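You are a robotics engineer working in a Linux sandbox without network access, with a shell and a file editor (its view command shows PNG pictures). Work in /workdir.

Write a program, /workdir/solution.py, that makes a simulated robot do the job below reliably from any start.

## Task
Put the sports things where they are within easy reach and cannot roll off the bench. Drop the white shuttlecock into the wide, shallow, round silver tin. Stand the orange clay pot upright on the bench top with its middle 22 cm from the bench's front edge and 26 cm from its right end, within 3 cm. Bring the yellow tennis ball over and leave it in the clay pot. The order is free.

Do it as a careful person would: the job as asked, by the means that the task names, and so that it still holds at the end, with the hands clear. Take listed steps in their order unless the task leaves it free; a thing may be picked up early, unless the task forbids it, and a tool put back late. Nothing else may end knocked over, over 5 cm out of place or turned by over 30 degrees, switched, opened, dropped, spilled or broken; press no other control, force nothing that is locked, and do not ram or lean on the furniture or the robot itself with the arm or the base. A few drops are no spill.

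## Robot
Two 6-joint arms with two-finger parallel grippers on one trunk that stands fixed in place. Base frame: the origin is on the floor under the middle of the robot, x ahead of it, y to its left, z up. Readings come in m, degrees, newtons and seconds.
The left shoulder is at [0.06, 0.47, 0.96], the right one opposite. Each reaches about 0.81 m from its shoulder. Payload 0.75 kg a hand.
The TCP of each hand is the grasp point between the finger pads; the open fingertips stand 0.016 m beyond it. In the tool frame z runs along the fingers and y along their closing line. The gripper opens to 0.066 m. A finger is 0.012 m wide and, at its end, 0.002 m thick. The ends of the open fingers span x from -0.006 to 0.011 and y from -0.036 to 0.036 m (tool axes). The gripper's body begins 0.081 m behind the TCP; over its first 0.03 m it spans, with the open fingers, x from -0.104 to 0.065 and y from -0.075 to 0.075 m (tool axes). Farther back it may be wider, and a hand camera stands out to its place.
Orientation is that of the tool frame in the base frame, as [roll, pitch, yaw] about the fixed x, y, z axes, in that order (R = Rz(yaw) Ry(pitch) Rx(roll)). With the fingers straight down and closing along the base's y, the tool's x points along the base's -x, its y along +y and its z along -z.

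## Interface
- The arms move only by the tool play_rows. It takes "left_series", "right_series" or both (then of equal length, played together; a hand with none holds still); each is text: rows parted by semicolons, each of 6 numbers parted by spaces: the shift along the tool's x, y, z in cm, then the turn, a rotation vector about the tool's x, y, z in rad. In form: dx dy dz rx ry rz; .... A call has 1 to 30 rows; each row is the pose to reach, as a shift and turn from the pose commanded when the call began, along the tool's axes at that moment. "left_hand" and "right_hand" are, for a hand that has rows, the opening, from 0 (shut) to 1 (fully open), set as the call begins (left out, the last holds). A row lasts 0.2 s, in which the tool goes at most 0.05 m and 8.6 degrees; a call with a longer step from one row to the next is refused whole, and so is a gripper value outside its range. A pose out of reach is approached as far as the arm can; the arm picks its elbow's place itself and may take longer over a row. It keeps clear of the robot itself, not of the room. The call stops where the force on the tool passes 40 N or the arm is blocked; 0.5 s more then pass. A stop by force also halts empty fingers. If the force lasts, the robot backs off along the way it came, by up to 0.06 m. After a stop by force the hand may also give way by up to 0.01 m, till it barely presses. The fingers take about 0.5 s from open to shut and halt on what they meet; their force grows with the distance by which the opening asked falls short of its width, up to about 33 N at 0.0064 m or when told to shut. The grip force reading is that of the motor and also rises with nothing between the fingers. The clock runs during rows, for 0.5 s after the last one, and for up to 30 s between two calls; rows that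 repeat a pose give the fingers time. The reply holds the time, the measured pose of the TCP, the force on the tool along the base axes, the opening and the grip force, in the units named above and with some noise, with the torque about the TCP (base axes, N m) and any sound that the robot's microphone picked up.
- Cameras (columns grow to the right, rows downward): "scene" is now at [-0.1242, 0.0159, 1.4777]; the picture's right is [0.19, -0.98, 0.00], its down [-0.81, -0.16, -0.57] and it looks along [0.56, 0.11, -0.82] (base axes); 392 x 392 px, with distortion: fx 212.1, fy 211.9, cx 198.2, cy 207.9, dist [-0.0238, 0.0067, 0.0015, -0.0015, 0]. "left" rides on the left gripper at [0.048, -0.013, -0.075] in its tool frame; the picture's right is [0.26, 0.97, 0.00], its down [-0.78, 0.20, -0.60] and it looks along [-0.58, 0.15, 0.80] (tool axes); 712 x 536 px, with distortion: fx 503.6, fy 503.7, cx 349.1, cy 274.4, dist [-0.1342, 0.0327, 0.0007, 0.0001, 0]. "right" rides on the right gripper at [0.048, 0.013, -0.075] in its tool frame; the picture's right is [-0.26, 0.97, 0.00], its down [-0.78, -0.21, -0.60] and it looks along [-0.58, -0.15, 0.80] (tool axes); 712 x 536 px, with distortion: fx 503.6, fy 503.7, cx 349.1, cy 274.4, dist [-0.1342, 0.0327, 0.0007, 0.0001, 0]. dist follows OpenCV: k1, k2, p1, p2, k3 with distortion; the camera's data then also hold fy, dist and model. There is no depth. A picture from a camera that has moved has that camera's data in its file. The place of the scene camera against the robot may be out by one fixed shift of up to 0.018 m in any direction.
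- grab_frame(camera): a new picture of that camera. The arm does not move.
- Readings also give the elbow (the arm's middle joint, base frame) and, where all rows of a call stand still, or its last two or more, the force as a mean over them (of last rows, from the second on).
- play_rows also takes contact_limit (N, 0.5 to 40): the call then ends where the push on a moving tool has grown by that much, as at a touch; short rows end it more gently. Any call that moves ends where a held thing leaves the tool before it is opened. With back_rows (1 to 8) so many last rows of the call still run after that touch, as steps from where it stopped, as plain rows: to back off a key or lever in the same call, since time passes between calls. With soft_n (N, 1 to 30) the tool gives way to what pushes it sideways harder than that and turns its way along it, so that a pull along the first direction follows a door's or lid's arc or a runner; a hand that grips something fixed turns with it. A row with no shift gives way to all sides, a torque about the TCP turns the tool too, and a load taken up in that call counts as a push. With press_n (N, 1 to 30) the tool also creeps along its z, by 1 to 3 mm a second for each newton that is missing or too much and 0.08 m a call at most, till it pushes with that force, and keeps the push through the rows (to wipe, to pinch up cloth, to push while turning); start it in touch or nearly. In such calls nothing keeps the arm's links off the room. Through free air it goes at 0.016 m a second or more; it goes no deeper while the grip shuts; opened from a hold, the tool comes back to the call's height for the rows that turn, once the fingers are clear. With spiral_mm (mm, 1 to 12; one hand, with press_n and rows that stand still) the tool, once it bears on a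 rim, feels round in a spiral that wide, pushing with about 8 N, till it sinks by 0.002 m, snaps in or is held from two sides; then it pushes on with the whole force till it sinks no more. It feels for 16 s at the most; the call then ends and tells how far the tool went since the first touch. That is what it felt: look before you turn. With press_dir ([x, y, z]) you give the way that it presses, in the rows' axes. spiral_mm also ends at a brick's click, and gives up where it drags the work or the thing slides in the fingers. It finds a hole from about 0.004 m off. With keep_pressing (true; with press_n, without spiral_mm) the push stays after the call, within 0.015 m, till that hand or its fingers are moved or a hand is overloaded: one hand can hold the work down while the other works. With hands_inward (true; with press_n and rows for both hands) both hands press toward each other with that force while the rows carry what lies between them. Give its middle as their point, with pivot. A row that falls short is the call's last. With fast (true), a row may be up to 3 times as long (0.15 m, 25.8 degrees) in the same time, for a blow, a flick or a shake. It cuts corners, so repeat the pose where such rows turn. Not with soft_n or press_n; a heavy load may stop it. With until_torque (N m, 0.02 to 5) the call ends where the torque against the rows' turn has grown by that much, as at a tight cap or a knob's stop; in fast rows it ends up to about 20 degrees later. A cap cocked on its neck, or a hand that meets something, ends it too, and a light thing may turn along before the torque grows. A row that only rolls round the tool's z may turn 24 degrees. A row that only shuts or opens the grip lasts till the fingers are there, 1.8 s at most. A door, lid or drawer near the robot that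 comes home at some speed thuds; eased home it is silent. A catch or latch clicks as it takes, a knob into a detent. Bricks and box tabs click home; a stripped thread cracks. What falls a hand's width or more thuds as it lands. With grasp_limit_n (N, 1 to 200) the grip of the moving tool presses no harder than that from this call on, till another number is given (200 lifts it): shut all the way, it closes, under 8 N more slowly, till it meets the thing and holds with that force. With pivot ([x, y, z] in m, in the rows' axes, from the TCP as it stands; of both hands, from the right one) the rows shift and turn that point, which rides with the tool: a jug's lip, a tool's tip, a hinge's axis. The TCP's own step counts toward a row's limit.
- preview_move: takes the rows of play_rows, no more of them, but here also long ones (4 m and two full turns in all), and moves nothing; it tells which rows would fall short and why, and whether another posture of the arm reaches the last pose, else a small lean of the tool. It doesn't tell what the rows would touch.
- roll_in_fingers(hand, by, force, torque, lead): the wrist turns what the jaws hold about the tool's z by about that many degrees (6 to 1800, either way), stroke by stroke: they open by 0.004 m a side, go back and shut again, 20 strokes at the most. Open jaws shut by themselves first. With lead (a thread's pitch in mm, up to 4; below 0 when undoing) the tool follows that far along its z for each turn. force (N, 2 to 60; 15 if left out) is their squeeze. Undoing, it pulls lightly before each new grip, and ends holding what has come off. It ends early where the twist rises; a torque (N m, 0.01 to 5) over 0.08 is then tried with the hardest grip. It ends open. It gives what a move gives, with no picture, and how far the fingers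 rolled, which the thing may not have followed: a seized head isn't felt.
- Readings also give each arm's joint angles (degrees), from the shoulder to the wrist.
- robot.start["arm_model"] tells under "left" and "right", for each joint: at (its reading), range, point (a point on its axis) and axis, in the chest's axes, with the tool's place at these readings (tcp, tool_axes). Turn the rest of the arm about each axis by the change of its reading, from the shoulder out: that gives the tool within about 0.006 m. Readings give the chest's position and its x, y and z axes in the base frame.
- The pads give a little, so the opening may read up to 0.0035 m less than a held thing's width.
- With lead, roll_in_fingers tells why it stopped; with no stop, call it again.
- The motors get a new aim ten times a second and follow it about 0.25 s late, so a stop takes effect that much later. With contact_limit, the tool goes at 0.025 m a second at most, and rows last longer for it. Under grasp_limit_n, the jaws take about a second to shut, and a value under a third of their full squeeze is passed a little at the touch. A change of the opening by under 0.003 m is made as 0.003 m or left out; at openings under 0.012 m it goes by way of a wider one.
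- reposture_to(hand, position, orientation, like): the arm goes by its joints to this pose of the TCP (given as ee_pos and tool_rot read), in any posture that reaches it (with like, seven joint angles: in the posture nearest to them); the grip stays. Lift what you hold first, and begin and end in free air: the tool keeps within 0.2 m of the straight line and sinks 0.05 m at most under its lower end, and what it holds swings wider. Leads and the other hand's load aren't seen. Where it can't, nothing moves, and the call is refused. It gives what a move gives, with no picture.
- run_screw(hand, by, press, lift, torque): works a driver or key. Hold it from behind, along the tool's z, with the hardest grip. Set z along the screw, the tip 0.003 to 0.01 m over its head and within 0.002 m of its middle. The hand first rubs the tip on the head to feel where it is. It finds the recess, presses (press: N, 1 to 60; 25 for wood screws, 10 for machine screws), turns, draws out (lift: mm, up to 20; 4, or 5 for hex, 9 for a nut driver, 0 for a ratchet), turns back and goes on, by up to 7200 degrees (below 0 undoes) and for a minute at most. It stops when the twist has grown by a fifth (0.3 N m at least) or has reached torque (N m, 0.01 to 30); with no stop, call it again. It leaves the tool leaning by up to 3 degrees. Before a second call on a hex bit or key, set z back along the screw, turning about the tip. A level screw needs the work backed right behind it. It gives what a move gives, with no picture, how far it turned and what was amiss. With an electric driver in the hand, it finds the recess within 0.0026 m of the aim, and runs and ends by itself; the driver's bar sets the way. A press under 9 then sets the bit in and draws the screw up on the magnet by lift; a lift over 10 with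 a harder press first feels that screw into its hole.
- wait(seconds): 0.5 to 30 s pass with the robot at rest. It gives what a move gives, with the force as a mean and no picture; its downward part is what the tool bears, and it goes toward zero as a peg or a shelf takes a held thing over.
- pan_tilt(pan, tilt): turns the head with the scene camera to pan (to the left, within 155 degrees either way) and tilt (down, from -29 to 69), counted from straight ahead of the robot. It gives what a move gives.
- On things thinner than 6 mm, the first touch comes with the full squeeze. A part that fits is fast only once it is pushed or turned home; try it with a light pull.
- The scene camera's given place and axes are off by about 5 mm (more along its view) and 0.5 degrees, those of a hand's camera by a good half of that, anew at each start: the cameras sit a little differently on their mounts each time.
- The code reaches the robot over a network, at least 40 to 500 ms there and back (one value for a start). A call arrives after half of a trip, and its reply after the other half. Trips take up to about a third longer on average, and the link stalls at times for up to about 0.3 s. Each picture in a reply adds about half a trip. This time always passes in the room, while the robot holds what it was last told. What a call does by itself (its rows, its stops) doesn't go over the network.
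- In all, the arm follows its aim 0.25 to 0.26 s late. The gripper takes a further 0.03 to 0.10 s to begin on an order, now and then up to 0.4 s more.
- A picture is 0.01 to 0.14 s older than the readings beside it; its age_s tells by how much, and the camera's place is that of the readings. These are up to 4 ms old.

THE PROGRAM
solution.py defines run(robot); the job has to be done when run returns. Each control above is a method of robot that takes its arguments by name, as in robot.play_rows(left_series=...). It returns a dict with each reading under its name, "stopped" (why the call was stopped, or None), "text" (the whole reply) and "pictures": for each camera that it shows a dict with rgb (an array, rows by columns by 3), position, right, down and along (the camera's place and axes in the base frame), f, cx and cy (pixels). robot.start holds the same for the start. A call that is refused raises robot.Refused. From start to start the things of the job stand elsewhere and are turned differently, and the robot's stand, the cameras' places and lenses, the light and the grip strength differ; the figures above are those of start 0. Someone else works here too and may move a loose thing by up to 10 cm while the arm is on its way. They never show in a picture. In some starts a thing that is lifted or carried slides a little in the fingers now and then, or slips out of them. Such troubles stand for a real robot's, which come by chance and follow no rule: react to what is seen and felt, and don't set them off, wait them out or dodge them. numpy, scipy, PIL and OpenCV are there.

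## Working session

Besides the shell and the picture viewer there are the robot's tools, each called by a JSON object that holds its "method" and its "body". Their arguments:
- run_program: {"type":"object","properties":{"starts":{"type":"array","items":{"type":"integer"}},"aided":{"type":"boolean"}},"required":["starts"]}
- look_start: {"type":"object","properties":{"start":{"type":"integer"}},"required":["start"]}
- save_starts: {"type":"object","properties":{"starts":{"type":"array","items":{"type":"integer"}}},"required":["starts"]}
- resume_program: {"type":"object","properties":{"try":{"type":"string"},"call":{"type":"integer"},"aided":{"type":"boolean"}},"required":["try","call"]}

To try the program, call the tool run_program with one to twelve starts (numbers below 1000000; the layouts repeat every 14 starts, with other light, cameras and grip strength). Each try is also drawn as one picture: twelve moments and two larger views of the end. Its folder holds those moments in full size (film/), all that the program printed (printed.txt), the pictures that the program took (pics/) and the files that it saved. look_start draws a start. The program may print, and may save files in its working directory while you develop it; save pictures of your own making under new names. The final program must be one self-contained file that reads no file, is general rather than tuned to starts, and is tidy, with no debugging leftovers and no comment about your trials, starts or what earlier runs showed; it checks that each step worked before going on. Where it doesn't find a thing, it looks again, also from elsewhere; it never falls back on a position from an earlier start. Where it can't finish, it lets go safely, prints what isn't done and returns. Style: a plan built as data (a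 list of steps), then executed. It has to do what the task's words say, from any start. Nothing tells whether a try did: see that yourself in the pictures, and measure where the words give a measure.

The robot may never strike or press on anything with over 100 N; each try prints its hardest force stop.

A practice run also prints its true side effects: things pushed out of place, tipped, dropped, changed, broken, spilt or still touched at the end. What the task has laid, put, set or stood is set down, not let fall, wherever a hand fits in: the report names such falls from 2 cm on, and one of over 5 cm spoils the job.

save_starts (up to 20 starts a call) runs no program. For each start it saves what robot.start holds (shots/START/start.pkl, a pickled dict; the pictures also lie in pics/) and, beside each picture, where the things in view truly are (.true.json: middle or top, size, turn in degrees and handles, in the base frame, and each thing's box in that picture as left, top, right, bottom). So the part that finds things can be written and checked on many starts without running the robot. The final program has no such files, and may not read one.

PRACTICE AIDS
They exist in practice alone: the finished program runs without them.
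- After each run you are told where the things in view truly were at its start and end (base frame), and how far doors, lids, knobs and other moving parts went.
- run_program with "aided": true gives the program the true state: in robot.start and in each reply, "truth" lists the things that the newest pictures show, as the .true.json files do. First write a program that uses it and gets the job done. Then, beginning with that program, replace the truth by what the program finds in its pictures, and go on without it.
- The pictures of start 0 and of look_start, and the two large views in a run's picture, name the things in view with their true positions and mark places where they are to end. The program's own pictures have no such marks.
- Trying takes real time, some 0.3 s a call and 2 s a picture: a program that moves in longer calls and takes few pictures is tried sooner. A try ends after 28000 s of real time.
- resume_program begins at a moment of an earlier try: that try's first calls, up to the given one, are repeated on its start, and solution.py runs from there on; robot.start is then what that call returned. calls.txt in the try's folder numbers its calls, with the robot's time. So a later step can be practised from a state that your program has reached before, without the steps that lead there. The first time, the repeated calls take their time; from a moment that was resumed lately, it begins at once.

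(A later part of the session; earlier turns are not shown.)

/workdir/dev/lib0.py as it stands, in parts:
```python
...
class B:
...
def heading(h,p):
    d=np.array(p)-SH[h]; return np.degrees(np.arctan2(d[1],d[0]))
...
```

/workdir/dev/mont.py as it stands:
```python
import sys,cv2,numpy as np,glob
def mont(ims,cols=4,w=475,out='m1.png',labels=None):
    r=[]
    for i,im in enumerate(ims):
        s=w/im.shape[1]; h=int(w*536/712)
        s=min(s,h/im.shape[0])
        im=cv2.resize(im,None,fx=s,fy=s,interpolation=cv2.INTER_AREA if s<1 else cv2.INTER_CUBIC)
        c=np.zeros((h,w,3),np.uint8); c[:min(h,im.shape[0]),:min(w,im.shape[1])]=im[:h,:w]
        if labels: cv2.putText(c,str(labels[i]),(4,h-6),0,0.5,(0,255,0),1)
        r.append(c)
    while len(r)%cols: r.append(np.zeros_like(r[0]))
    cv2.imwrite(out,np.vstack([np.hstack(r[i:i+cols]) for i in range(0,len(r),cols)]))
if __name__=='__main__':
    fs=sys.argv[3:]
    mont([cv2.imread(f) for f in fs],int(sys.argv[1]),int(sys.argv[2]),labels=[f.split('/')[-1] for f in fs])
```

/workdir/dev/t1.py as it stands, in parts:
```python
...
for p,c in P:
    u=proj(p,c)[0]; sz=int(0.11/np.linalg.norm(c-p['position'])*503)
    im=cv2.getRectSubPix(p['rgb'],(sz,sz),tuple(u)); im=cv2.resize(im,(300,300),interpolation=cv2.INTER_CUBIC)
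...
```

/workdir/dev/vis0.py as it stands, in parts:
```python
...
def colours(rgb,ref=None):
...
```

View /workdir/m1.png

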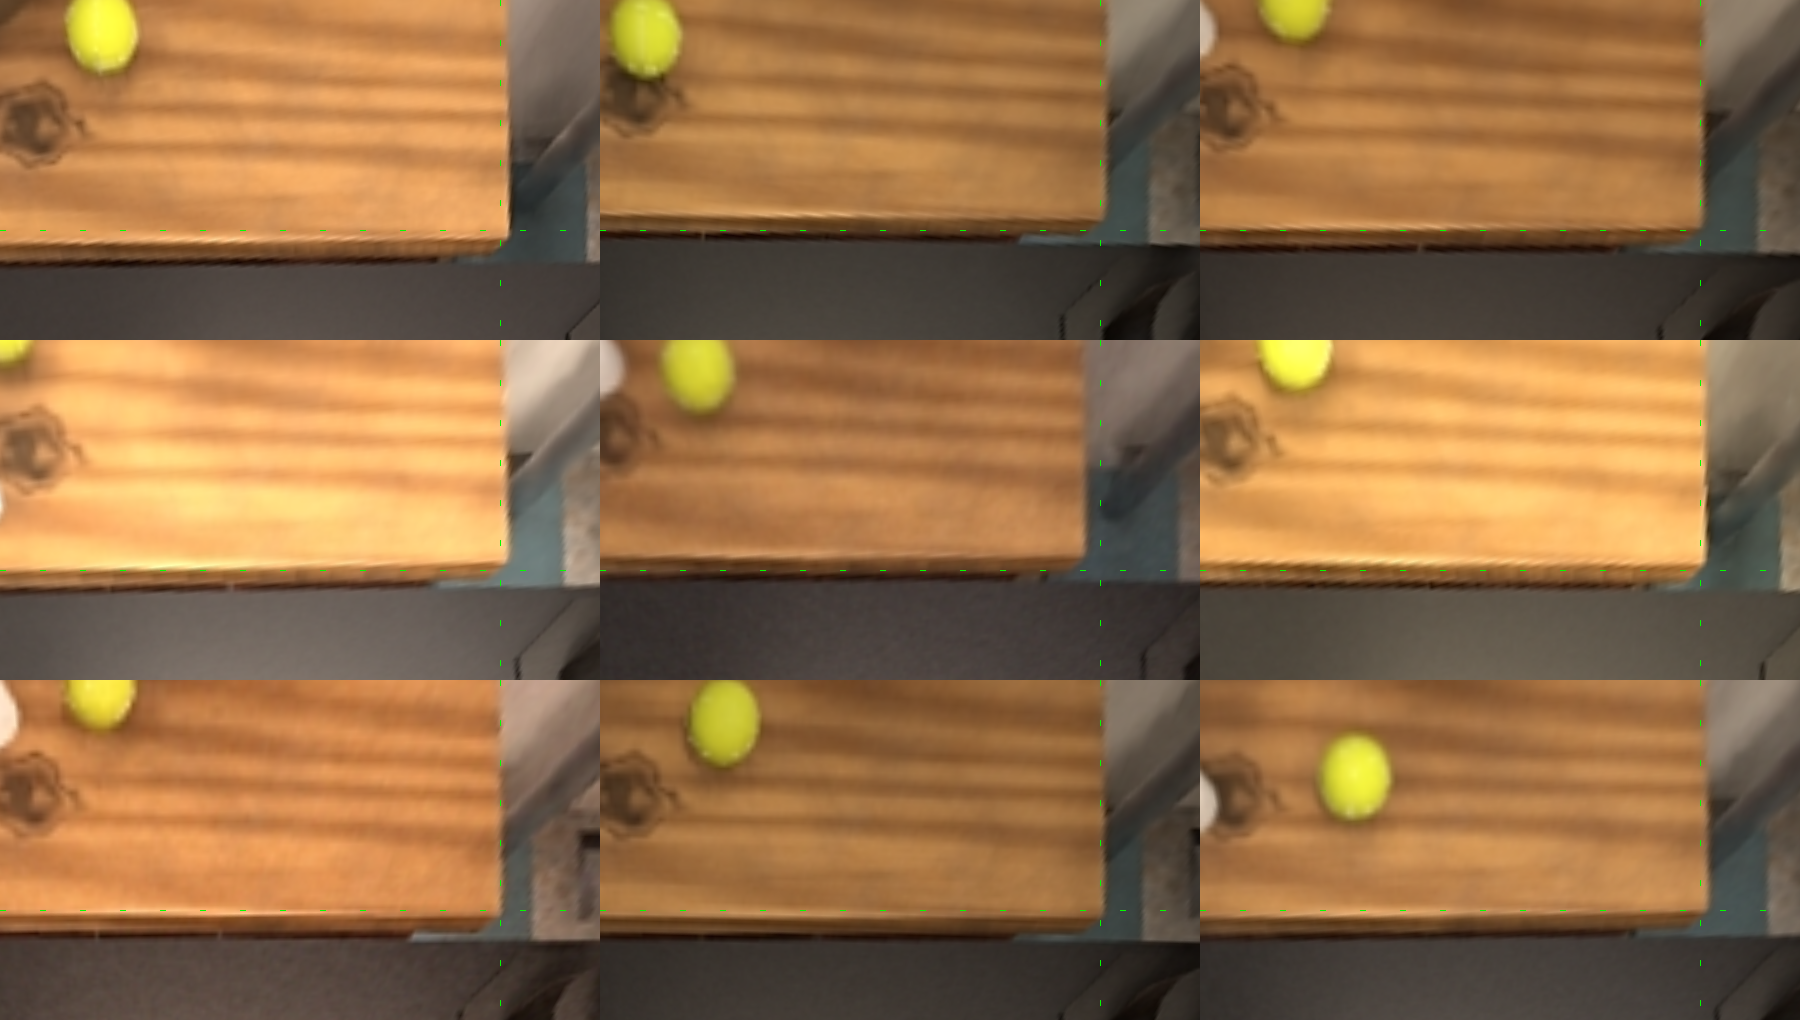

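```bash
cd /workdir; mkdir -p src; cat > src/a_model.py <<'EOF'
"""Puts the shuttlecock into the tin, stands the clay pot on its mark and leaves the ball in it.

The head camera finds the bench's edges and the things on it. A hand camera then guides each grip
and each setting down. After every step the bench is looked over again, and whatever does not hold
is done anew. Lengths are in metres and angles in degrees.
"""
from dataclasses import dataclass
from itertools import product

import cv2
import numpy as np
from scipy.ndimage import gaussian_filter1d, map_coordinates
from scipy.optimize import least_squares
from scipy.spatial.transform import Rotation

UP = np.array([0.0, 0.0, 1.0])
BENCH_HEIGHT = 0.86
BENCH_DEPTH = 0.56
BENCH_SEARCHED = 1.0  # how far from the bench's right end things are looked for


class Setback(Exception):
    """An attempt has failed; the hands are made safe and the bench is looked over again."""


def norm(vector):
    return np.linalg.norm(vector, axis=-1)


def unit(vector):
    return vector / np.maximum(norm(vector), 1e-9)[..., None]


def ramp(value, zero, one):
    return np.clip((value - zero) / (one - zero), 0, 1)


def turn(degrees):
    """The rotation matrix of a rotation vector."""
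    return Rotation.from_rotvec(degrees, degrees=True).as_matrix()


def on_bench(xy, height=0.0):
    return np.array([xy[0], xy[1], BENCH_HEIGHT + height])


# ---------------------------------------------------------------------------------- the things

class Thing:
    """A round thing, given by its colour and its (height, radius) pairs from foot to top."""

    CELL = 0.001

    def __init__(self, name, colour, profile, floor=None, squeeze=None, held_widths=None):
        self.name, self.colour, self.profile = name, colour, np.array(profile)
        self.floor, self.squeeze, self.held_widths = floor, squeeze, held_widths
        self.height, self.radius = self.profile.max(axis=0)
        corners = np.vstack([self.profile, self.profile[::-1] * [1, -1]])
        grid = np.dstack(np.mgrid[-0.1:0.25:self.CELL, 0:0.15:self.CELL])
        distance = np.full(grid.shape[:2], np.inf)
        for a, side in zip(corners, np.roll(corners, -1, axis=0) - corners):
            share = np.clip((grid - a) @ side / max(side @ side, 1e-12), 0, 1)
            distance = np.minimum(distance, norm(grid - a - share[..., None] * side))
        inside = grid[..., 1] < np.interp(grid[..., 0], *self.profile.T, left=-1, right=-1)
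        self.distance = np.where(inside, -distance, distance)


@dataclass
class Body:
    """A thing at a place: the middle of its foot, and its axis."""

    thing: Thing
    foot: np.ndarray
    axis: np.ndarray

    def at(self, height):
        return self.foot + height * self.axis

    @property
    def middle(self):
        return self.at(self.thing.height / 2)

    @property
    def upright(self):
        return self.axis[2] > 0.8

    @property
    def bottom(self):
        return self.rings()[..., 2].min()

    def moved(self, shift, rotation=np.eye(3), pivot=0.0):
        return Body(self.thing, rotation @ (self.foot - pivot) + pivot + shift, rotation @ self.axis)

    def rings(self):
        across = unit(np.cross(self.axis, np.eye(3)[np.argmin(abs(self.axis))]))
        angles = np.linspace(0, 2 * np.pi, 48, endpoint=False)[:, None]
        circle = np.cos(angles) * across + np.sin(angles) * np.cross(self.axis, across)
        return np.array([self.at(height) + radius * circle for height, radius in self.thing.profile])

    def distance(self, points):
        """How far the points lie outside the body (below zero: inside)."""
        along = (points - self.foot) @ self.axis
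        out = norm(points - self.foot - along[..., None] * self.axis)
        cells = [(along + 0.1) / Thing.CELL, out / Thing.CELL]
        return map_coordinates(self.thing.distance, cells, order=1, mode="nearest")

    def miss(self, eye, rays):
        """By how much each ray passes the body by; zero on its outline."""
        depths = (rays @ (self.middle - eye))[:, None] + np.arange(-0.075, 0.075, 0.0015)
        return self.distance(eye + rays[:, None] * depths[..., None]).min(axis=1)


BALL = Thing("tennis ball", "yellow",
             [(0.033 * (1 - np.cos(a)), 0.033 * np.sin(a)) for a in np.linspace(0, np.pi, 25)],
             squeeze=25, held_widths=(0.048, 0.0648))
SHUTTLECOCK = Thing("shuttlecock", "white", [(0, 0.0325), (0.06, 0.013), (0.075, 0.013), (0.084, 0.008)],
                    squeeze=15, held_widths=(0.014, 0.045))
POT = Thing("clay pot", "clay", [(0, 0.035), (0.079, 0.046), (0.0795, 0.052), (0.095, 0.052)],
            floor=0.007, squeeze=200, held_widths=(0.0012, 0.02))
TIN = Thing("tin", "steel", [(0, 0.066), (0.06, 0.069)], floor=0.005)
TIN_MOUTH = Thing("tin's mouth", "steel", [(0.058, 0.069), (0.06, 0.069)])
JUG = Thing("jug", "clear", [(0, 0.04), (0.13, 0.046)])


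def standing(thing, xy):
    return Body(thing, on_bench(xy), UP)


def lying(thing, xy, heading):
    """The thing on its side with its middle over xy and its top end toward the heading."""
    slope = min(np.arctan2(radius - thing.profile[0, 1], height) * -1 for height, radius in thing.profile[1:])
    body = Body(thing, np.zeros(3), turn([0, 0, heading]) @ [np.cos(slope), 0, -np.sin(slope)])
    return body.moved(on_bench(xy) - [*body.middle[:2], body.bottom])

EOF
cat > src/b_vision.py <<'EOF'

# -------------------------------------------------------------------------------------- seeing

class View:
    """One picture, undistorted, with its colours reckoned against those of the bench's wood."""

    def __init__(self, picture, wood=None):
        rgb = picture["rgb"].astype(np.float32)
        self.eye = np.array(picture["position"], float)
        self.axes = np.array([picture["right"], picture["down"], picture["along"]], float)
        self.centre = np.array([picture["cx"], picture["cy"]], float)
        self.focal = 0.93 * picture["f"]
        lens, pinhole = np.eye(3), np.eye(3)
        lens[0, 0], lens[1, 1] = picture["f"], picture.get("fy", picture["f"])
        pinhole[0, 0] = pinhole[1, 1] = self.focal
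        lens[:2, 2] = pinhole[:2, 2] = self.centre
        maps = cv2.initUndistortRectifyMap(lens, np.array(picture.get("dist", [0] * 5), float), None,
                                           pinhole, rgb.shape[1::-1], cv2.CV_32FC1)
        self.seen = cv2.remap(np.ones(rgb.shape[:2], np.float32), *maps, cv2.INTER_LINEAR)
        image = cv2.remap(rgb, *maps, cv2.INTER_LINEAR, borderMode=cv2.BORDER_REPLICATE)
        r, g, b = np.moveaxis(np.log(cv2.GaussianBlur(image, (0, 0), self.focal / 500) + 4), 2, 0)
        tones = np.dstack([r - g, g - b, g])
        woody = (abs(r - 2 * g + b + 0.13) < 0.15) & (abs(r - b - 0.87) < 0.3) & (g > 4)
        if woody.mean() > 0.08:
            wood = np.median(tones[woody], axis=0)
        self.wood = np.array([0.37, 0.5, 4.9], np.float32) if wood is None else wood
        red, amber, light = np.moveaxis(tones - self.wood, 2, 0)
        pale, hue = -red - amber, red - amber
        grey = ramp(pale, 0.25, 0.5) * ramp(hue, -0.2, -0.05)
        self.light = light
        self.colours = {
            "wood": ramp(abs(hue), 0.24, 0.14) * ramp(abs(pale), 0.45, 0.25) * ramp(light, -1.2, -0.9),
            "yellow": ramp(hue, -0.05, -0.25) * ramp(red, -0.1, -0.22),
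            "clay": ramp(hue, 0.12, 0.26) * ramp(hue, 0.72, 0.6) * ramp(pale, 0.2, 0.0),
            "white": grey * ramp(light, 0.15, 0.4),
            "steel": ramp(pale, 0.35, 0.6) * ramp(hue, -0.2, -0.05) * (1 - 0.5 * ramp(light, 0.1, 0.3)),
            "clear": grey * ramp(light, -0.35, -0.1) * ramp(light, 0.55, 0.35),
        }
        # Each of these drops at the outline of a thing of that colour.
        self.contrasts = {"yellow": -red + 0.3 * np.clip(-hue, 0, 0.5), "clay": red - 0.3 * amber,
                          "white": pale, "steel": pale, "clear": pale}

    def project(self, points):
        local = (points - self.eye) @ self.axes.T
        return self.centre + self.focal * local[..., :2] / np.maximum(local[..., 2:], 0.01)

    def rays(self, pixels):
        return unit(np.c_[(pixels - self.centre) / self.focal, np.ones(len(pixels))] @ self.axes)

    @staticmethod
    def sample(image, pixels):
        return map_coordinates(image, [pixels[..., 1], pixels[..., 0]], order=1)

    def hide(self, points, margin=8):
        """Leaves out the part of the picture that a convex solid covers."""
        hull = cv2.convexHull(self.project(points.reshape(-1, 3)).astype(np.int32))
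        cv2.fillConvexPoly(self.seen, hull, 0)
        cv2.polylines(self.seen, [hull], True, 0, 2 * margin)

    def outline(self, body):
        """Pixels along the body's outline, with their outward normals."""
        rings = self.project(body.rings())
        low = rings.min(axis=(0, 1))
        scale = 300 / (rings.max(axis=(0, 1)) - low).max()
        canvas = np.zeros((310, 310), np.uint8)
        for pair in zip(rings, rings[1:]):
            cv2.fillConvexPoly(canvas, cv2.convexHull(((np.vstack(pair) - low) * scale + 5.5).astype(np.int32)), 1)
        contour = max(cv2.findContours(canvas, cv2.RETR_EXTERNAL, cv2.CHAIN_APPROX_NONE)[0], key=len)[:, 0]
        tangents = unit(np.roll(contour, -6, axis=0) - np.roll(contour, 6, axis=0))[::6]
        return (contour[::6] - 5) / scale + low, tangents[:, ::-1] * [-1, 1]

    def edges(self, body, reach):
        """The rays through the edges within reach of the body's outline, and the share of it in view."""
        pixels, normals = self.outline(body)
        half = max(reach * self.focal / norm(body.middle - self.eye), 2.0)
        offsets = np.arange(-half - 3, half + 3.1, 0.5)
        lines = pixels[:, None] + offsets[:, None] * normals[:, None]
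        clear = self.sample(self.seen, lines) > 0.99
        drops = -2 * gaussian_filter1d(self.sample(self.contrasts[body.thing.colour], lines), 2.0, order=1)
        drops *= cv2.erode(clear.astype(np.uint8), np.ones((1, 11))) * (abs(offsets) <= half)
        best = np.argmax(drops * (1 - 0.5 * (offsets / half) ** 2), axis=1)
        rows = np.arange(len(lines))
        in_view = clear[:, len(offsets) // 2]
        found = in_view & (drops[rows, best] > 0.018)
        return self.rays(lines[rows, best][found]), in_view.mean(), in_view.sum()

    def covered(self, colour, points):
        """The share of the points at which the picture shows this colour."""
        return self.sample(self.colours[colour], self.project(points)).mean()


def search(view, thing, centre, size, allowed=None):
    """Where the picture best shows the thing standing, in a square about centre, and how well (0 to 1)."""
    cell = 0.004
    grid = np.dstack(np.mgrid[-size:size:cell, -size:size:cell]) + centre[:2]
    spread = norm(np.dstack(np.mgrid[-24:25, -24:25]) * cell)
    low, high = thing.profile[[0, -1], 0]
    heights = low + (high - low) * np.array([0.15, 0.5, 0.85] if thing is BALL else [0.0, 0.5, 0.95])
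    score = np.zeros(grid.shape[:2])
    for height in heights:
        radius = np.interp(height, *thing.profile.T)
        pixels = view.project(np.dstack([grid, np.full(grid.shape[:2], BENCH_HEIGHT + height)]))
        seen = view.sample(view.seen, pixels)
        colour = view.sample(view.colours[thing.colour], pixels) * seen
        for weight, patch in ((1.0, spread < radius), (-0.7, abs(spread - radius - 0.012) < 0.007)):
            kernel = patch / patch.sum()
            shown = np.maximum(cv2.filter2D(seen, -1, kernel), 0.6)
            score += weight * cv2.filter2D(colour, -1, kernel) / shown / len(heights)
    if allowed is not None:
        score[~allowed(grid)] = 0
    best = np.unravel_index(np.argmax(score), score.shape)
    return standing(thing, grid[best]), score[best]


@dataclass
class Match:
    """A body fitted to a picture, the lean that it seems to have, and how much of its outline was found."""

    body: Body
    lean: np.ndarray
    support: float
    in_view: float

    @property
    def good(self):
        return self.support > 0.55 and self.in_view > 0.25


def fit(view, body, pivot, rise, lean, reach=0.012, slide=0.05):
    """Fits the body's outline to the picture's edges.

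    It may slide and rise by about so much, and lean about the pivot; one on its side may also turn.
    """
    freedom = np.array([slide, slide, rise, lean, lean, 0 if body.upright else 40])

    def posed(state):
        change = state * freedom
        placed = body.moved(change[:3], turn([0, 0, change[5]]), body.middle)
        return placed, np.array([*change[3:5], 0])

    def shown(state):
        placed, leaning = posed(state)
        return placed.moved(0, turn(leaning), pivot)

    state = np.zeros(6)
    noise = max(0.0004, 0.7 * norm(body.middle - view.eye) / view.focal)
    for span in (reach, reach, reach / 2, reach / 4):
        rays, in_view, count = view.edges(shown(state), span)
        if len(rays) < 12:
            return Match(body, np.zeros(3), 0.0, in_view)

        def errors(trial):
            misses = shown(trial).miss(view.eye, rays) / max(noise, span / 5)
            return np.r_[np.sign(misses) * np.sqrt(np.log1p(misses ** 2)) * 0.6, trial]

        def slopes(trial):
            here = errors(trial)
            return np.transpose([(errors(trial + 0.004 * way) - here) / 0.004 for way in np.eye(6)])

        state = least_squares(errors, state, slopes, max_nfev=8, ftol=1e-3).x
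    close = abs(shown(state).miss(view.eye, rays)) < max(0.0013, 1.5 * noise)
    return Match(*posed(state), close.sum() / max(count, 1), in_view)


def fit_at_rest(view, guess, pivot, rise, lean, reach=0.012):
    """Fits a thing that rests on the bench near the guess; one that can topple is tried on its side too."""
    match = fit(view, guess, pivot, rise, lean, reach)
    if match.support < 0.8 and guess.thing in (SHUTTLECOCK, POT):
        others = [lying(guess.thing, guess.middle, heading) for heading in range(0, 360, 45)]
        others += [] if guess.upright else [standing(guess.thing, guess.middle)]
        best = max((fit(view, other, pivot, rise, lean, 0.02) for other in others), key=lambda m: m.support)
        if best.good and best.support > match.support + 0.1:
            return best
    return match


@dataclass
class Bench:
    """The front right corner of the bench top, and the ways to its back and to its left."""

    corner: np.ndarray
    axes: np.ndarray

    def point(self, from_front, from_right):
        return self.corner + np.array([from_front, from_right]) @ self.axes

    def holds(self, xy, margin=0.0):
        back, left = np.moveaxis((xy - self.corner) @ self.axes.T, -1, 0)
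        return (back > margin) & (back < BENCH_DEPTH - margin) & (left > margin) & (left < BENCH_SEARCHED)


def straight_line(along, across):
    """Slope and offset of the line across(along) that most points lie on, or None if there are too few."""
    picks = np.linspace(0, len(along) - 1, 12).astype(int)
    if len(along) < 40:
        return None
    lines = [np.polyfit(along[[i, j]], across[[i, j]], 1) for i in picks for j in picks if i < j]
    near = max((abs(np.polyval(line, along) - across) < 0.004 for line in lines), key=np.sum)
    return np.polyfit(along[near], across[near], 1) if near.sum() >= 40 else None


def find_bench(view):
    """Finds the front edge and the right end of the bench top, or returns None."""
    xs, ys = np.arange(0.0, 0.8, 0.002), np.arange(-0.8, 0.8, 0.002)
    points = np.dstack(np.broadcast_arrays(xs[:, None], ys, BENCH_HEIGHT))
    wood = (view.sample(view.colours["wood"] * view.seen, view.project(points)) > 0.5).astype(np.uint8)
    count, labels, stats, _ = cv2.connectedComponentsWithStats(cv2.morphologyEx(wood, cv2.MORPH_OPEN, np.ones((11, 11))))
    if count < 2:
        return None
    top = labels == 1 + np.argmax(stats[1:, cv2.CC_STAT_AREA])
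    columns = np.flatnonzero(top.any(axis=0))[:400]
    rows = np.flatnonzero(top.any(axis=1))[:240]
    front = straight_line(ys[columns], xs[top.argmax(axis=0)[columns]])
    end = straight_line(xs[rows], ys[top.argmax(axis=1)[rows]])
    if front is None or end is None or abs(front[0] + end[0]) > 0.1:
        return None
    corner = np.linalg.solve([[1, -front[0]], [-end[0], 1]], [front[1], end[1]])
    bench = Bench(corner, unit(np.array([[1, end[0]], [front[0], 1]])))
    if view.sample(view.seen, view.project(on_bench(bench.point(0.1, -0.04))[None]))[0] < 0.99:
        return None
    # The wood's front face shows as a darker band before the top, which begins where it gets lighter.
    depths = np.arange(0.0, 0.04, 0.001)
    strip = np.array([[on_bench(bench.point(back, left)) for back in depths] for left in np.arange(0.03, 0.5, 0.005)])
    light = np.median(np.exp(view.sample(view.light, view.project(strip))), axis=0)
    band = depths[8 + np.argmax(gaussian_filter1d(light, 1.5, order=1)[8:30])]
    return Bench(bench.point(band, 0), bench.axes)


def finger_offset(view, position, rotation):
    """How far along the closing line the open fingertips show from where they should, or None."""
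    spread = np.arange(0.024, 0.044, 0.0001)
    tips = []
    for side in (-1, 1):
        lines = np.dstack(np.broadcast_arrays(np.array([-0.001, 0.001, 0.003])[:, None], side * spread, 0.016))
        light = np.exp(view.sample(view.light, view.project(position + lines @ rotation.T))).mean(axis=0)
        edge = np.argmin(gaussian_filter1d(light, 3, order=1))
        if not 15 <= edge < len(spread) - 15 or light[edge + 12] > 0.6 * light[edge - 12]:
            return None
        tips.append(side * spread[edge])
    return np.mean(tips) if abs(tips[1] - tips[0] - 0.068) < 0.006 else None

EOF
cat > dev/load.py <<'EOF'
import sys,glob,pickle,json,time
sys.path.insert(0,'/workdir/dev')
for _f in sorted(glob.glob('/workdir/src/[a-y]_*.py')): exec(compile(open(_f).read(),_f,'exec'))
from mont import mont
np.set_printoptions(precision=1,suppress=True,linewidth=200)
NAMES={BALL:'tennis ball',SHUTTLECOCK:'shuttlecock',POT:'clay pot',TIN:'chain bath tin',TIN_MOUTH:'chain bath tin',JUG:'oil measuring jug'}
def rpose(e,h): return np.array(e[h+'_ee_pos']),Rotation.from_euler('xyz',e[h+'_tool_rot'],degrees=True).as_matrix()
def shot(d):
    s=pickle.load(open(d+'/start.pkl','rb')); T={}
    for c in ('scene','left','right'):
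        for t in json.load(open(f'{d}/pics/000_{c}.true.json'))['things']: T[t['name']]=t
    return s,T
def canvas(p):
    K=np.array([[p['f'],0,p['cx']],[0,p['fy'],p['cy']],[0,0,1.]]); K2=K.copy(); K2[0,0]=K2[1,1]=0.93*p['f']
    return cv2.undistort(p['rgb'][...,::-1].copy(),K,np.array(p['dist'],float),None,K2)
def draw(im,v,b,col=(0,255,0),s=1):
    for u in v.outline(b)[0]: cv2.circle(im,(int((u[0]+.5)*s),int((u[1]+.5)*s)),1,col,-1)
EOF
cat > dev/t3.py <<'EOF'
exec(open('/workdir/dev/load.py').read())
E={}
for d in sorted(glob.glob('shots/*')):
    s,T=shot(d); t0=time.time()
    v=View(s['pictures']['scene']); B=find_bench(v)
    if B is None: print(d,'no bench'); continue
    true=np.array([0.19,T['parts bench top']['top'][1]-0.7]); goal=true+[0.22,0.26]
    line=f"{d[6:]:4s} goal {np.round((B.point(0.22,0.26)-goal)*1000)}"
    bias=B.point(0.22,0.26)-goal
    for th in (BALL,SHUTTLECOCK,POT,TIN_MOUTH,JUG):
        b,sc=search(v,th,B.point(0.28,0.5),0.55,B.holds)
        m=fit(v,b,b.foot,0,0)
        e=(m.body.foot[:2]-T[NAMES[th]]['centre'][:2]-bias)*1000
        line+=f" |{th.name[:3]} {sc:.2f} {m.support:.2f} {e[0]:4.0f}{e[1]:4.0f}"
    for h in('left','right'):
        o=finger_offset(View(s['pictures'][h]),*rpose(s,h)); line+=' %5s'%('-' if o is None else round(o*1000,1))
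    if int(d[6:])%3==0: print(line,round(time.time()-t0,1))
EOF
python3 dev/t3.py
```

```text
0    goal [-11.  -6.] |ten 0.77 1.00   -1   0 |shu 0.76 1.00   -5  -1 |cla 0.70 1.00    2   2 |tin 0.87 0.95   -4   1 |jug 0.57 0.91    3   2  -2.9     - 1.7
102  goal [12. 18.] |ten 0.75 1.00    6   1 |shu 0.73 1.00    6   4 |cla 0.55 0.67   10   0 |tin 0.71 0.89    9   5 |jug 0.57 1.00   20   0   1.6  -2.4 1.7
105  goal [17.  1.] |ten 0.75 1.00    5   3 |shu 0.76 1.00    5   6 |cla 0.67 1.00   10  -1 |tin 0.82 1.00   11   6 |jug 0.56 1.00   16   0   0.4  -1.0 1.5
108  goal [11. -7.] |ten 0.77 1.00    3   3 |shu 0.78 1.00    2   4 |cla 0.55 0.89    5  -0 |tin 0.65 0.88    3   4 |jug 0.64 0.99    8   2  -1.1  -0.3 1.3
111  goal [17. -2.] |ten 0.73 1.00    9   5 |shu 0.71 1.00    2   5 |cla 0.21 0.67   12   3 |tin 0.84 0.91    7   6 |jug 0.57 1.00   16   2   0.9   2.1 1.4
114  goal [-9. -9.] |ten 0.76 1.00    6   8 |shu 0.71 1.00    8  10 |cla 0.49 0.81   15   2 |tin 0.65 0.85   12   9 |jug 0.56 0.95   12   3     -  -1.5 1.5Traceback (most recent call last):
  File "/workdir/dev/t3.py", line 13, in <module>
    e=(m.body.foot[:2]-T[NAMES[th]]['centre'][:2]-bias)*1000
                       ~^^^^^^^^^^^
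KeyError: 'oil measuring jug'
```

```bash
cd /workdir; cat > dev/t3.py <<'EOF'
exec(open('/workdir/dev/load.py').read())
import collections
E=collections.defaultdict(list)
for d in sorted(glob.glob('shots/*')):
    s,T=shot(d); t0=time.time()
    v=View(s['pictures']['scene']); B=find_bench(v)
    if B is None: print(d,'no bench'); continue
    true=np.array([0.19,T['parts bench top']['top'][1]-0.7]); goal=true+[0.22,0.26]
    bias=B.point(0.22,0.26)-goal; E['bias'].append(np.r_[bias*1000,0,0])
    for th in (BALL,SHUTTLECOCK,POT,TIN_MOUTH,JUG):
        if NAMES[th] not in T: continue
        b,sc=search(v,th,B.point(0.28,0.5),0.55,B.holds)
        m=fit(v,b,b.foot,0,0)
        e=(m.body.foot[:2]-T[NAMES[th]]['centre'][:2]-bias)*1000
        if norm(e)>25: print(d,th.name,e,round(sc,2),round(m.support,2))
        else: E[th.name].append(np.r_[e,sc*100,m.support*100])
    for h in('left','right'):
        o=finger_offset(View(s['pictures'][h]),*rpose(s,h))
        if o is not None: E[h].append([o*1000])
for k,a in E.items(): print(k,len(a),'mean',np.mean(a,0),'sd',np.std(a,0),'min',np.min(a,0),'max',np.max(a,0))
EOF
python3 dev/t3.py
cat > dev/t4.py <<'EOF'
exec(open('/workdir/dev/load.py').read())
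ims=[];labs=[]
for run in ('003_start3','004_start17'):
  log=pickle.load(open(f'runs/{run}/log.pkl','rb'))
  for tag,e in log:
    for h,p in e['pictures'].items():
        if h=='scene' or tag not in('shuttle','pot','potside','hover','start'): continue
        v=View(p); t,R=rpose(e,h); im=canvas(p)
        for sy in(-1,1):
            v.hide(t+np.array([[x*(0.008+0.33*s),sy*(0.034+y*(0.003+0.33*s)),0.016-s] for s in(0,0.06) for x in(-1,1) for y in(0,1)])@R.T)
        im[v.seen<0.5]//=2; im[v.seen<0.5]+=np.uint8([60,0,0])
        for th in (BALL,SHUTTLECOCK,POT,TIN_MOUTH):
            c=np.array(e['alltruth'][NAMES[th]]['centre']); t0=time.time()
            b,sc=search(v,th,c,0.15)
            if sc<0.3: continue
            m=fit(v,b,t,0.006,3.5)
            print(tag,h,th.name,'score %.2f'%sc,(b.foot-c)[:2]*1000,'sup %.2f view %.2f'%(m.support,m.in_view),(m.body.foot-on_bench(c))*1000,m.lean,'%.1fs'%(time.time()-t0))
            draw(im,v,m.body.moved(0,turn(m.lean),t),(0,255,0) if m.good else (0,0,255))
        ims.append(im); labs.append(tag)
mont(ims[2:14],4,470,labels=labs[2:14])
EOF
python3 dev/t4.py
```

```text
bias 54 mean [5.7 0.3 0.  0. ] sd [7.9 7.8 0.  0. ] min [-10.9 -16.4   0.    0. ] max [20.8 17.9  0.   0. ]
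tennis ball 54 mean [  4.2   1.9  75.8 100. ] sd [2.4 3.3 1.5 0. ] min [ -0.9  -4.1  72.9 100. ] max [  9.4  12.3  78.2 100. ]
shuttlecock 54 mean [  2.4   2.7  74.6 100. ] sd [2.7 4.2 2.9 0. ] min [ -5.2  -5.7  66.  100. ] max [  7.8  12.2  77.9 100. ]
clay pot 54 mean [ 6.3 -0.8 58.1 86.9] sd [ 5.4  3.8 11.5 15.2] min [-14.8 -16.9  21.5  36.7] max [ 15.6   6.5  70.2 100. ]
tin's mouth 54 mean [ 5.2  3.1 74.3 92.7] sd [4.  4.2 6.7 6.6] min [-3.5 -7.6 58.5 74.2] max [ 12.7  11.1  87.4 100. ]
jug 53 mean [10.5  0.5 55.9 95.6] sd [4.8 2.7 3.3 7.1] min [ 1.1 -6.2 42.4 72.5] max [ 22.5   6.6  63.9 100. ]
left 33 mean [-0.2] sd [1.9] min [-4.3] max [2.9]
right 50 mean [0.1] sd [1.8] min [-3.3] max [4.1]
start right tennis ball score 0.79 [-10.  18.] sup 1.00 view 0.43 [-12.8   9.5   1.6] [1.5 0.1 0. ] 0.1s
start right clay pot score 0.70 [-26.  22.] sup 1.00 view 0.66 [-16.6   4.6   0.4] [2.5 0.8 0. ] 0.2s
start left tennis ball score 0.73 [ 6. 10.] sup 0.99 view 0.63 [12.2  5.4  0.4] [-0.8  0.5  0. ] 0.2s
start left shuttlecock score 0.77 [ 6. -2.] sup 1.00 view 1.00 [-1.7 -8.   2.3] [ 1.7 -2.2  0. ] 0.3s
start left tin's mouth score 0.88 [18.  2.] sup 1.00 view 1.00 [-5.1 -3.3 -1.4] [ 1.2 -2.7  0. ] 0.3s
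hover right tennis ball score 0.76 [-10.  14.] sup 1.00 view 0.62 [-12.6   2.4   8.5] [1.7 0.3 0. ] 0.2s
hover right shuttlecock score 0.36 [-22.  10.] sup 1.00 view 0.46 [-0.2 -7.1  4.7] [4.6 3.5 0. ] 0.2s
hover right tin's mouth score 0.69 [-6. 10.] sup 0.92 view 1.00 [-3.2 -7.   2.3] [3.9 2.3 0. ] 0.3s
hover right tennis ball score 0.71 [-2. 10.] sup 1.00 view 0.77 [-6.9  0.9  8.2] [1.  0.2 0. ] 0.2s
hover right tin's mouth score 0.70 [10.  6.] sup 0.97 view 0.83 [ -4.7 -15.    3.8] [3.4 0.3 0. ] 0.2s
hover right tennis ball score 0.69 [2. 6.] sup 1.00 view 0.88 [-4.  -0.2  7.9] [0.6 0.  0. ] 0.2s
hover right tin's mouth score 0.64 [10.  6.] sup 0.74 view 0.84 [ 0.7 -3.2  0.1] [2.8 1.  0. ] 0.2s
hover right tennis ball score 0.68 [2. 6.] sup 1.00 view 1.00 [-2.5 -0.8  7.6] [ 0.3 -0.   0. ] 0.2s
hover right shuttlecock score 0.32 [ 146. -106.] sup 0.14 view 0.90 [ 147.5 -104.2    0.4] [1.6 0.4 0. ] 0.1s
hover right tin's mouth score 0.58 [14. 10.] sup 0.79 view 0.81 [ 5.5 -1.2 -0.7] [2.9 1.1 0. ] 0.2s
start right tennis ball score 0.58 [-18.   2.] sup 0.98 view 0.34 [-14.8  16.2   0.5] [0.6 0.3 0. ] 0.1s
start right clay pot score 0.69 [-34.  22.] sup 1.00 view 0.78 [-15.8   3.5  -0.5] [2.9 1.7 0. ] 0.2s
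start left tennis ball score 0.79 [14. 10.] sup 1.00 view 0.65 [11.9 10.5  0.8] [-0.5 -0.2  0. ] 0.1s
start left shuttlecock score 0.77 [10.  6.] sup 1.00 view 1.00 [ 1.6 -2.1  2.8] [ 1.9 -2.2  0. ] 0.2s
start left tin's mouth score 0.90 [22.  6.] sup 1.00 view 1.00 [-3.9 -0.  -0.9] [ 1.7 -3.2  0. ] 0.3s
shuttle left tennis ball score 0.69 [2. 6.] sup 1.00 view 1.00 [6.2 7.8 0.1] [-0.1  0.6  0. ] 0.2s
shuttle left shuttlecock score 0.59 [2. 6.] sup 0.96 view 1.00 [0.2 3.6 2.4] [ 1.5 -2.8  0. ] 0.2s
shuttle left clay pot score 0.68 [-10.  18.] sup 1.00 view 0.55 [-8.   1.   0.3] [ 1.8 -2.2  0. ] 0.1s
shuttle left tin's mouth score 0.93 [18. -6.] sup 1.00 view 0.56 [-1.7 -2.3  0.7] [ 1.8 -2.6  0. ] 0.1s
shuttle left tennis ball score 0.66 [2. 6.] sup 0.99 view 0.89 [ 4.1  5.  -0.3] [0.2 0.6 0. ] 0.2s
shuttle left shuttlecock score 0.66 [-18.  14.] sup 0.40 view 0.42 [-25.6  15.1   2.8] [ 3.2 -3.1  0. ] 0.1s
shuttle left clay pot score 0.45 [-2. 26.] sup 0.98 view 0.32 [-7.8 -4.1 -0.7] [ 1.9 -2.   0. ] 0.1s
shuttle left tin's mouth score 0.69 [ 14. -22.] sup 0.52 view 0.56 [  0.6 -26.1   1.5] [-1.  -0.2  0. ] 0.1s
shuttle left tennis ball score 0.63 [-2.  6.] sup 1.00 view 0.78 [ 2.1  3.4 -0.6] [0.4 0.5 0. ] 0.2s
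shuttle left shuttlecock score 0.60 [-18.  10.] sup 0.45 view 0.31 [-21.7  17.2   0.4] [0.8 1.5 0. ] 0.1s
shuttle left tin's mouth score 0.59 [ 10. -34.] sup 0.30 view 0.60 [ -5.3 -41.5   3.4] [-1.   0.3  0. ] 0.1s
pot right clay pot score 0.70 [-6. 18.] sup 1.00 view 0.86 [-6.5  0.4  2.9] [5.1 0.7 0. ] 0.3s
pot right clay pot score 0.51 [ 2. -2.] sup 0.79 view 0.80 [12.  -1.3 -7.2] [5.4 3.4 0. ] 0.2s
pot right clay pot score 0.53 [-2.  6.] sup 1.00 view 0.51 [-5.1  2.6  2.3] [3.  0.3 0. ] 0.1s
potside right clay pot score 0.60 [-26. -10.] sup 0.99 view 1.00 [ -8.3 -15.8  -1.8] [3.5 3.4 0. ] 0.3s
```

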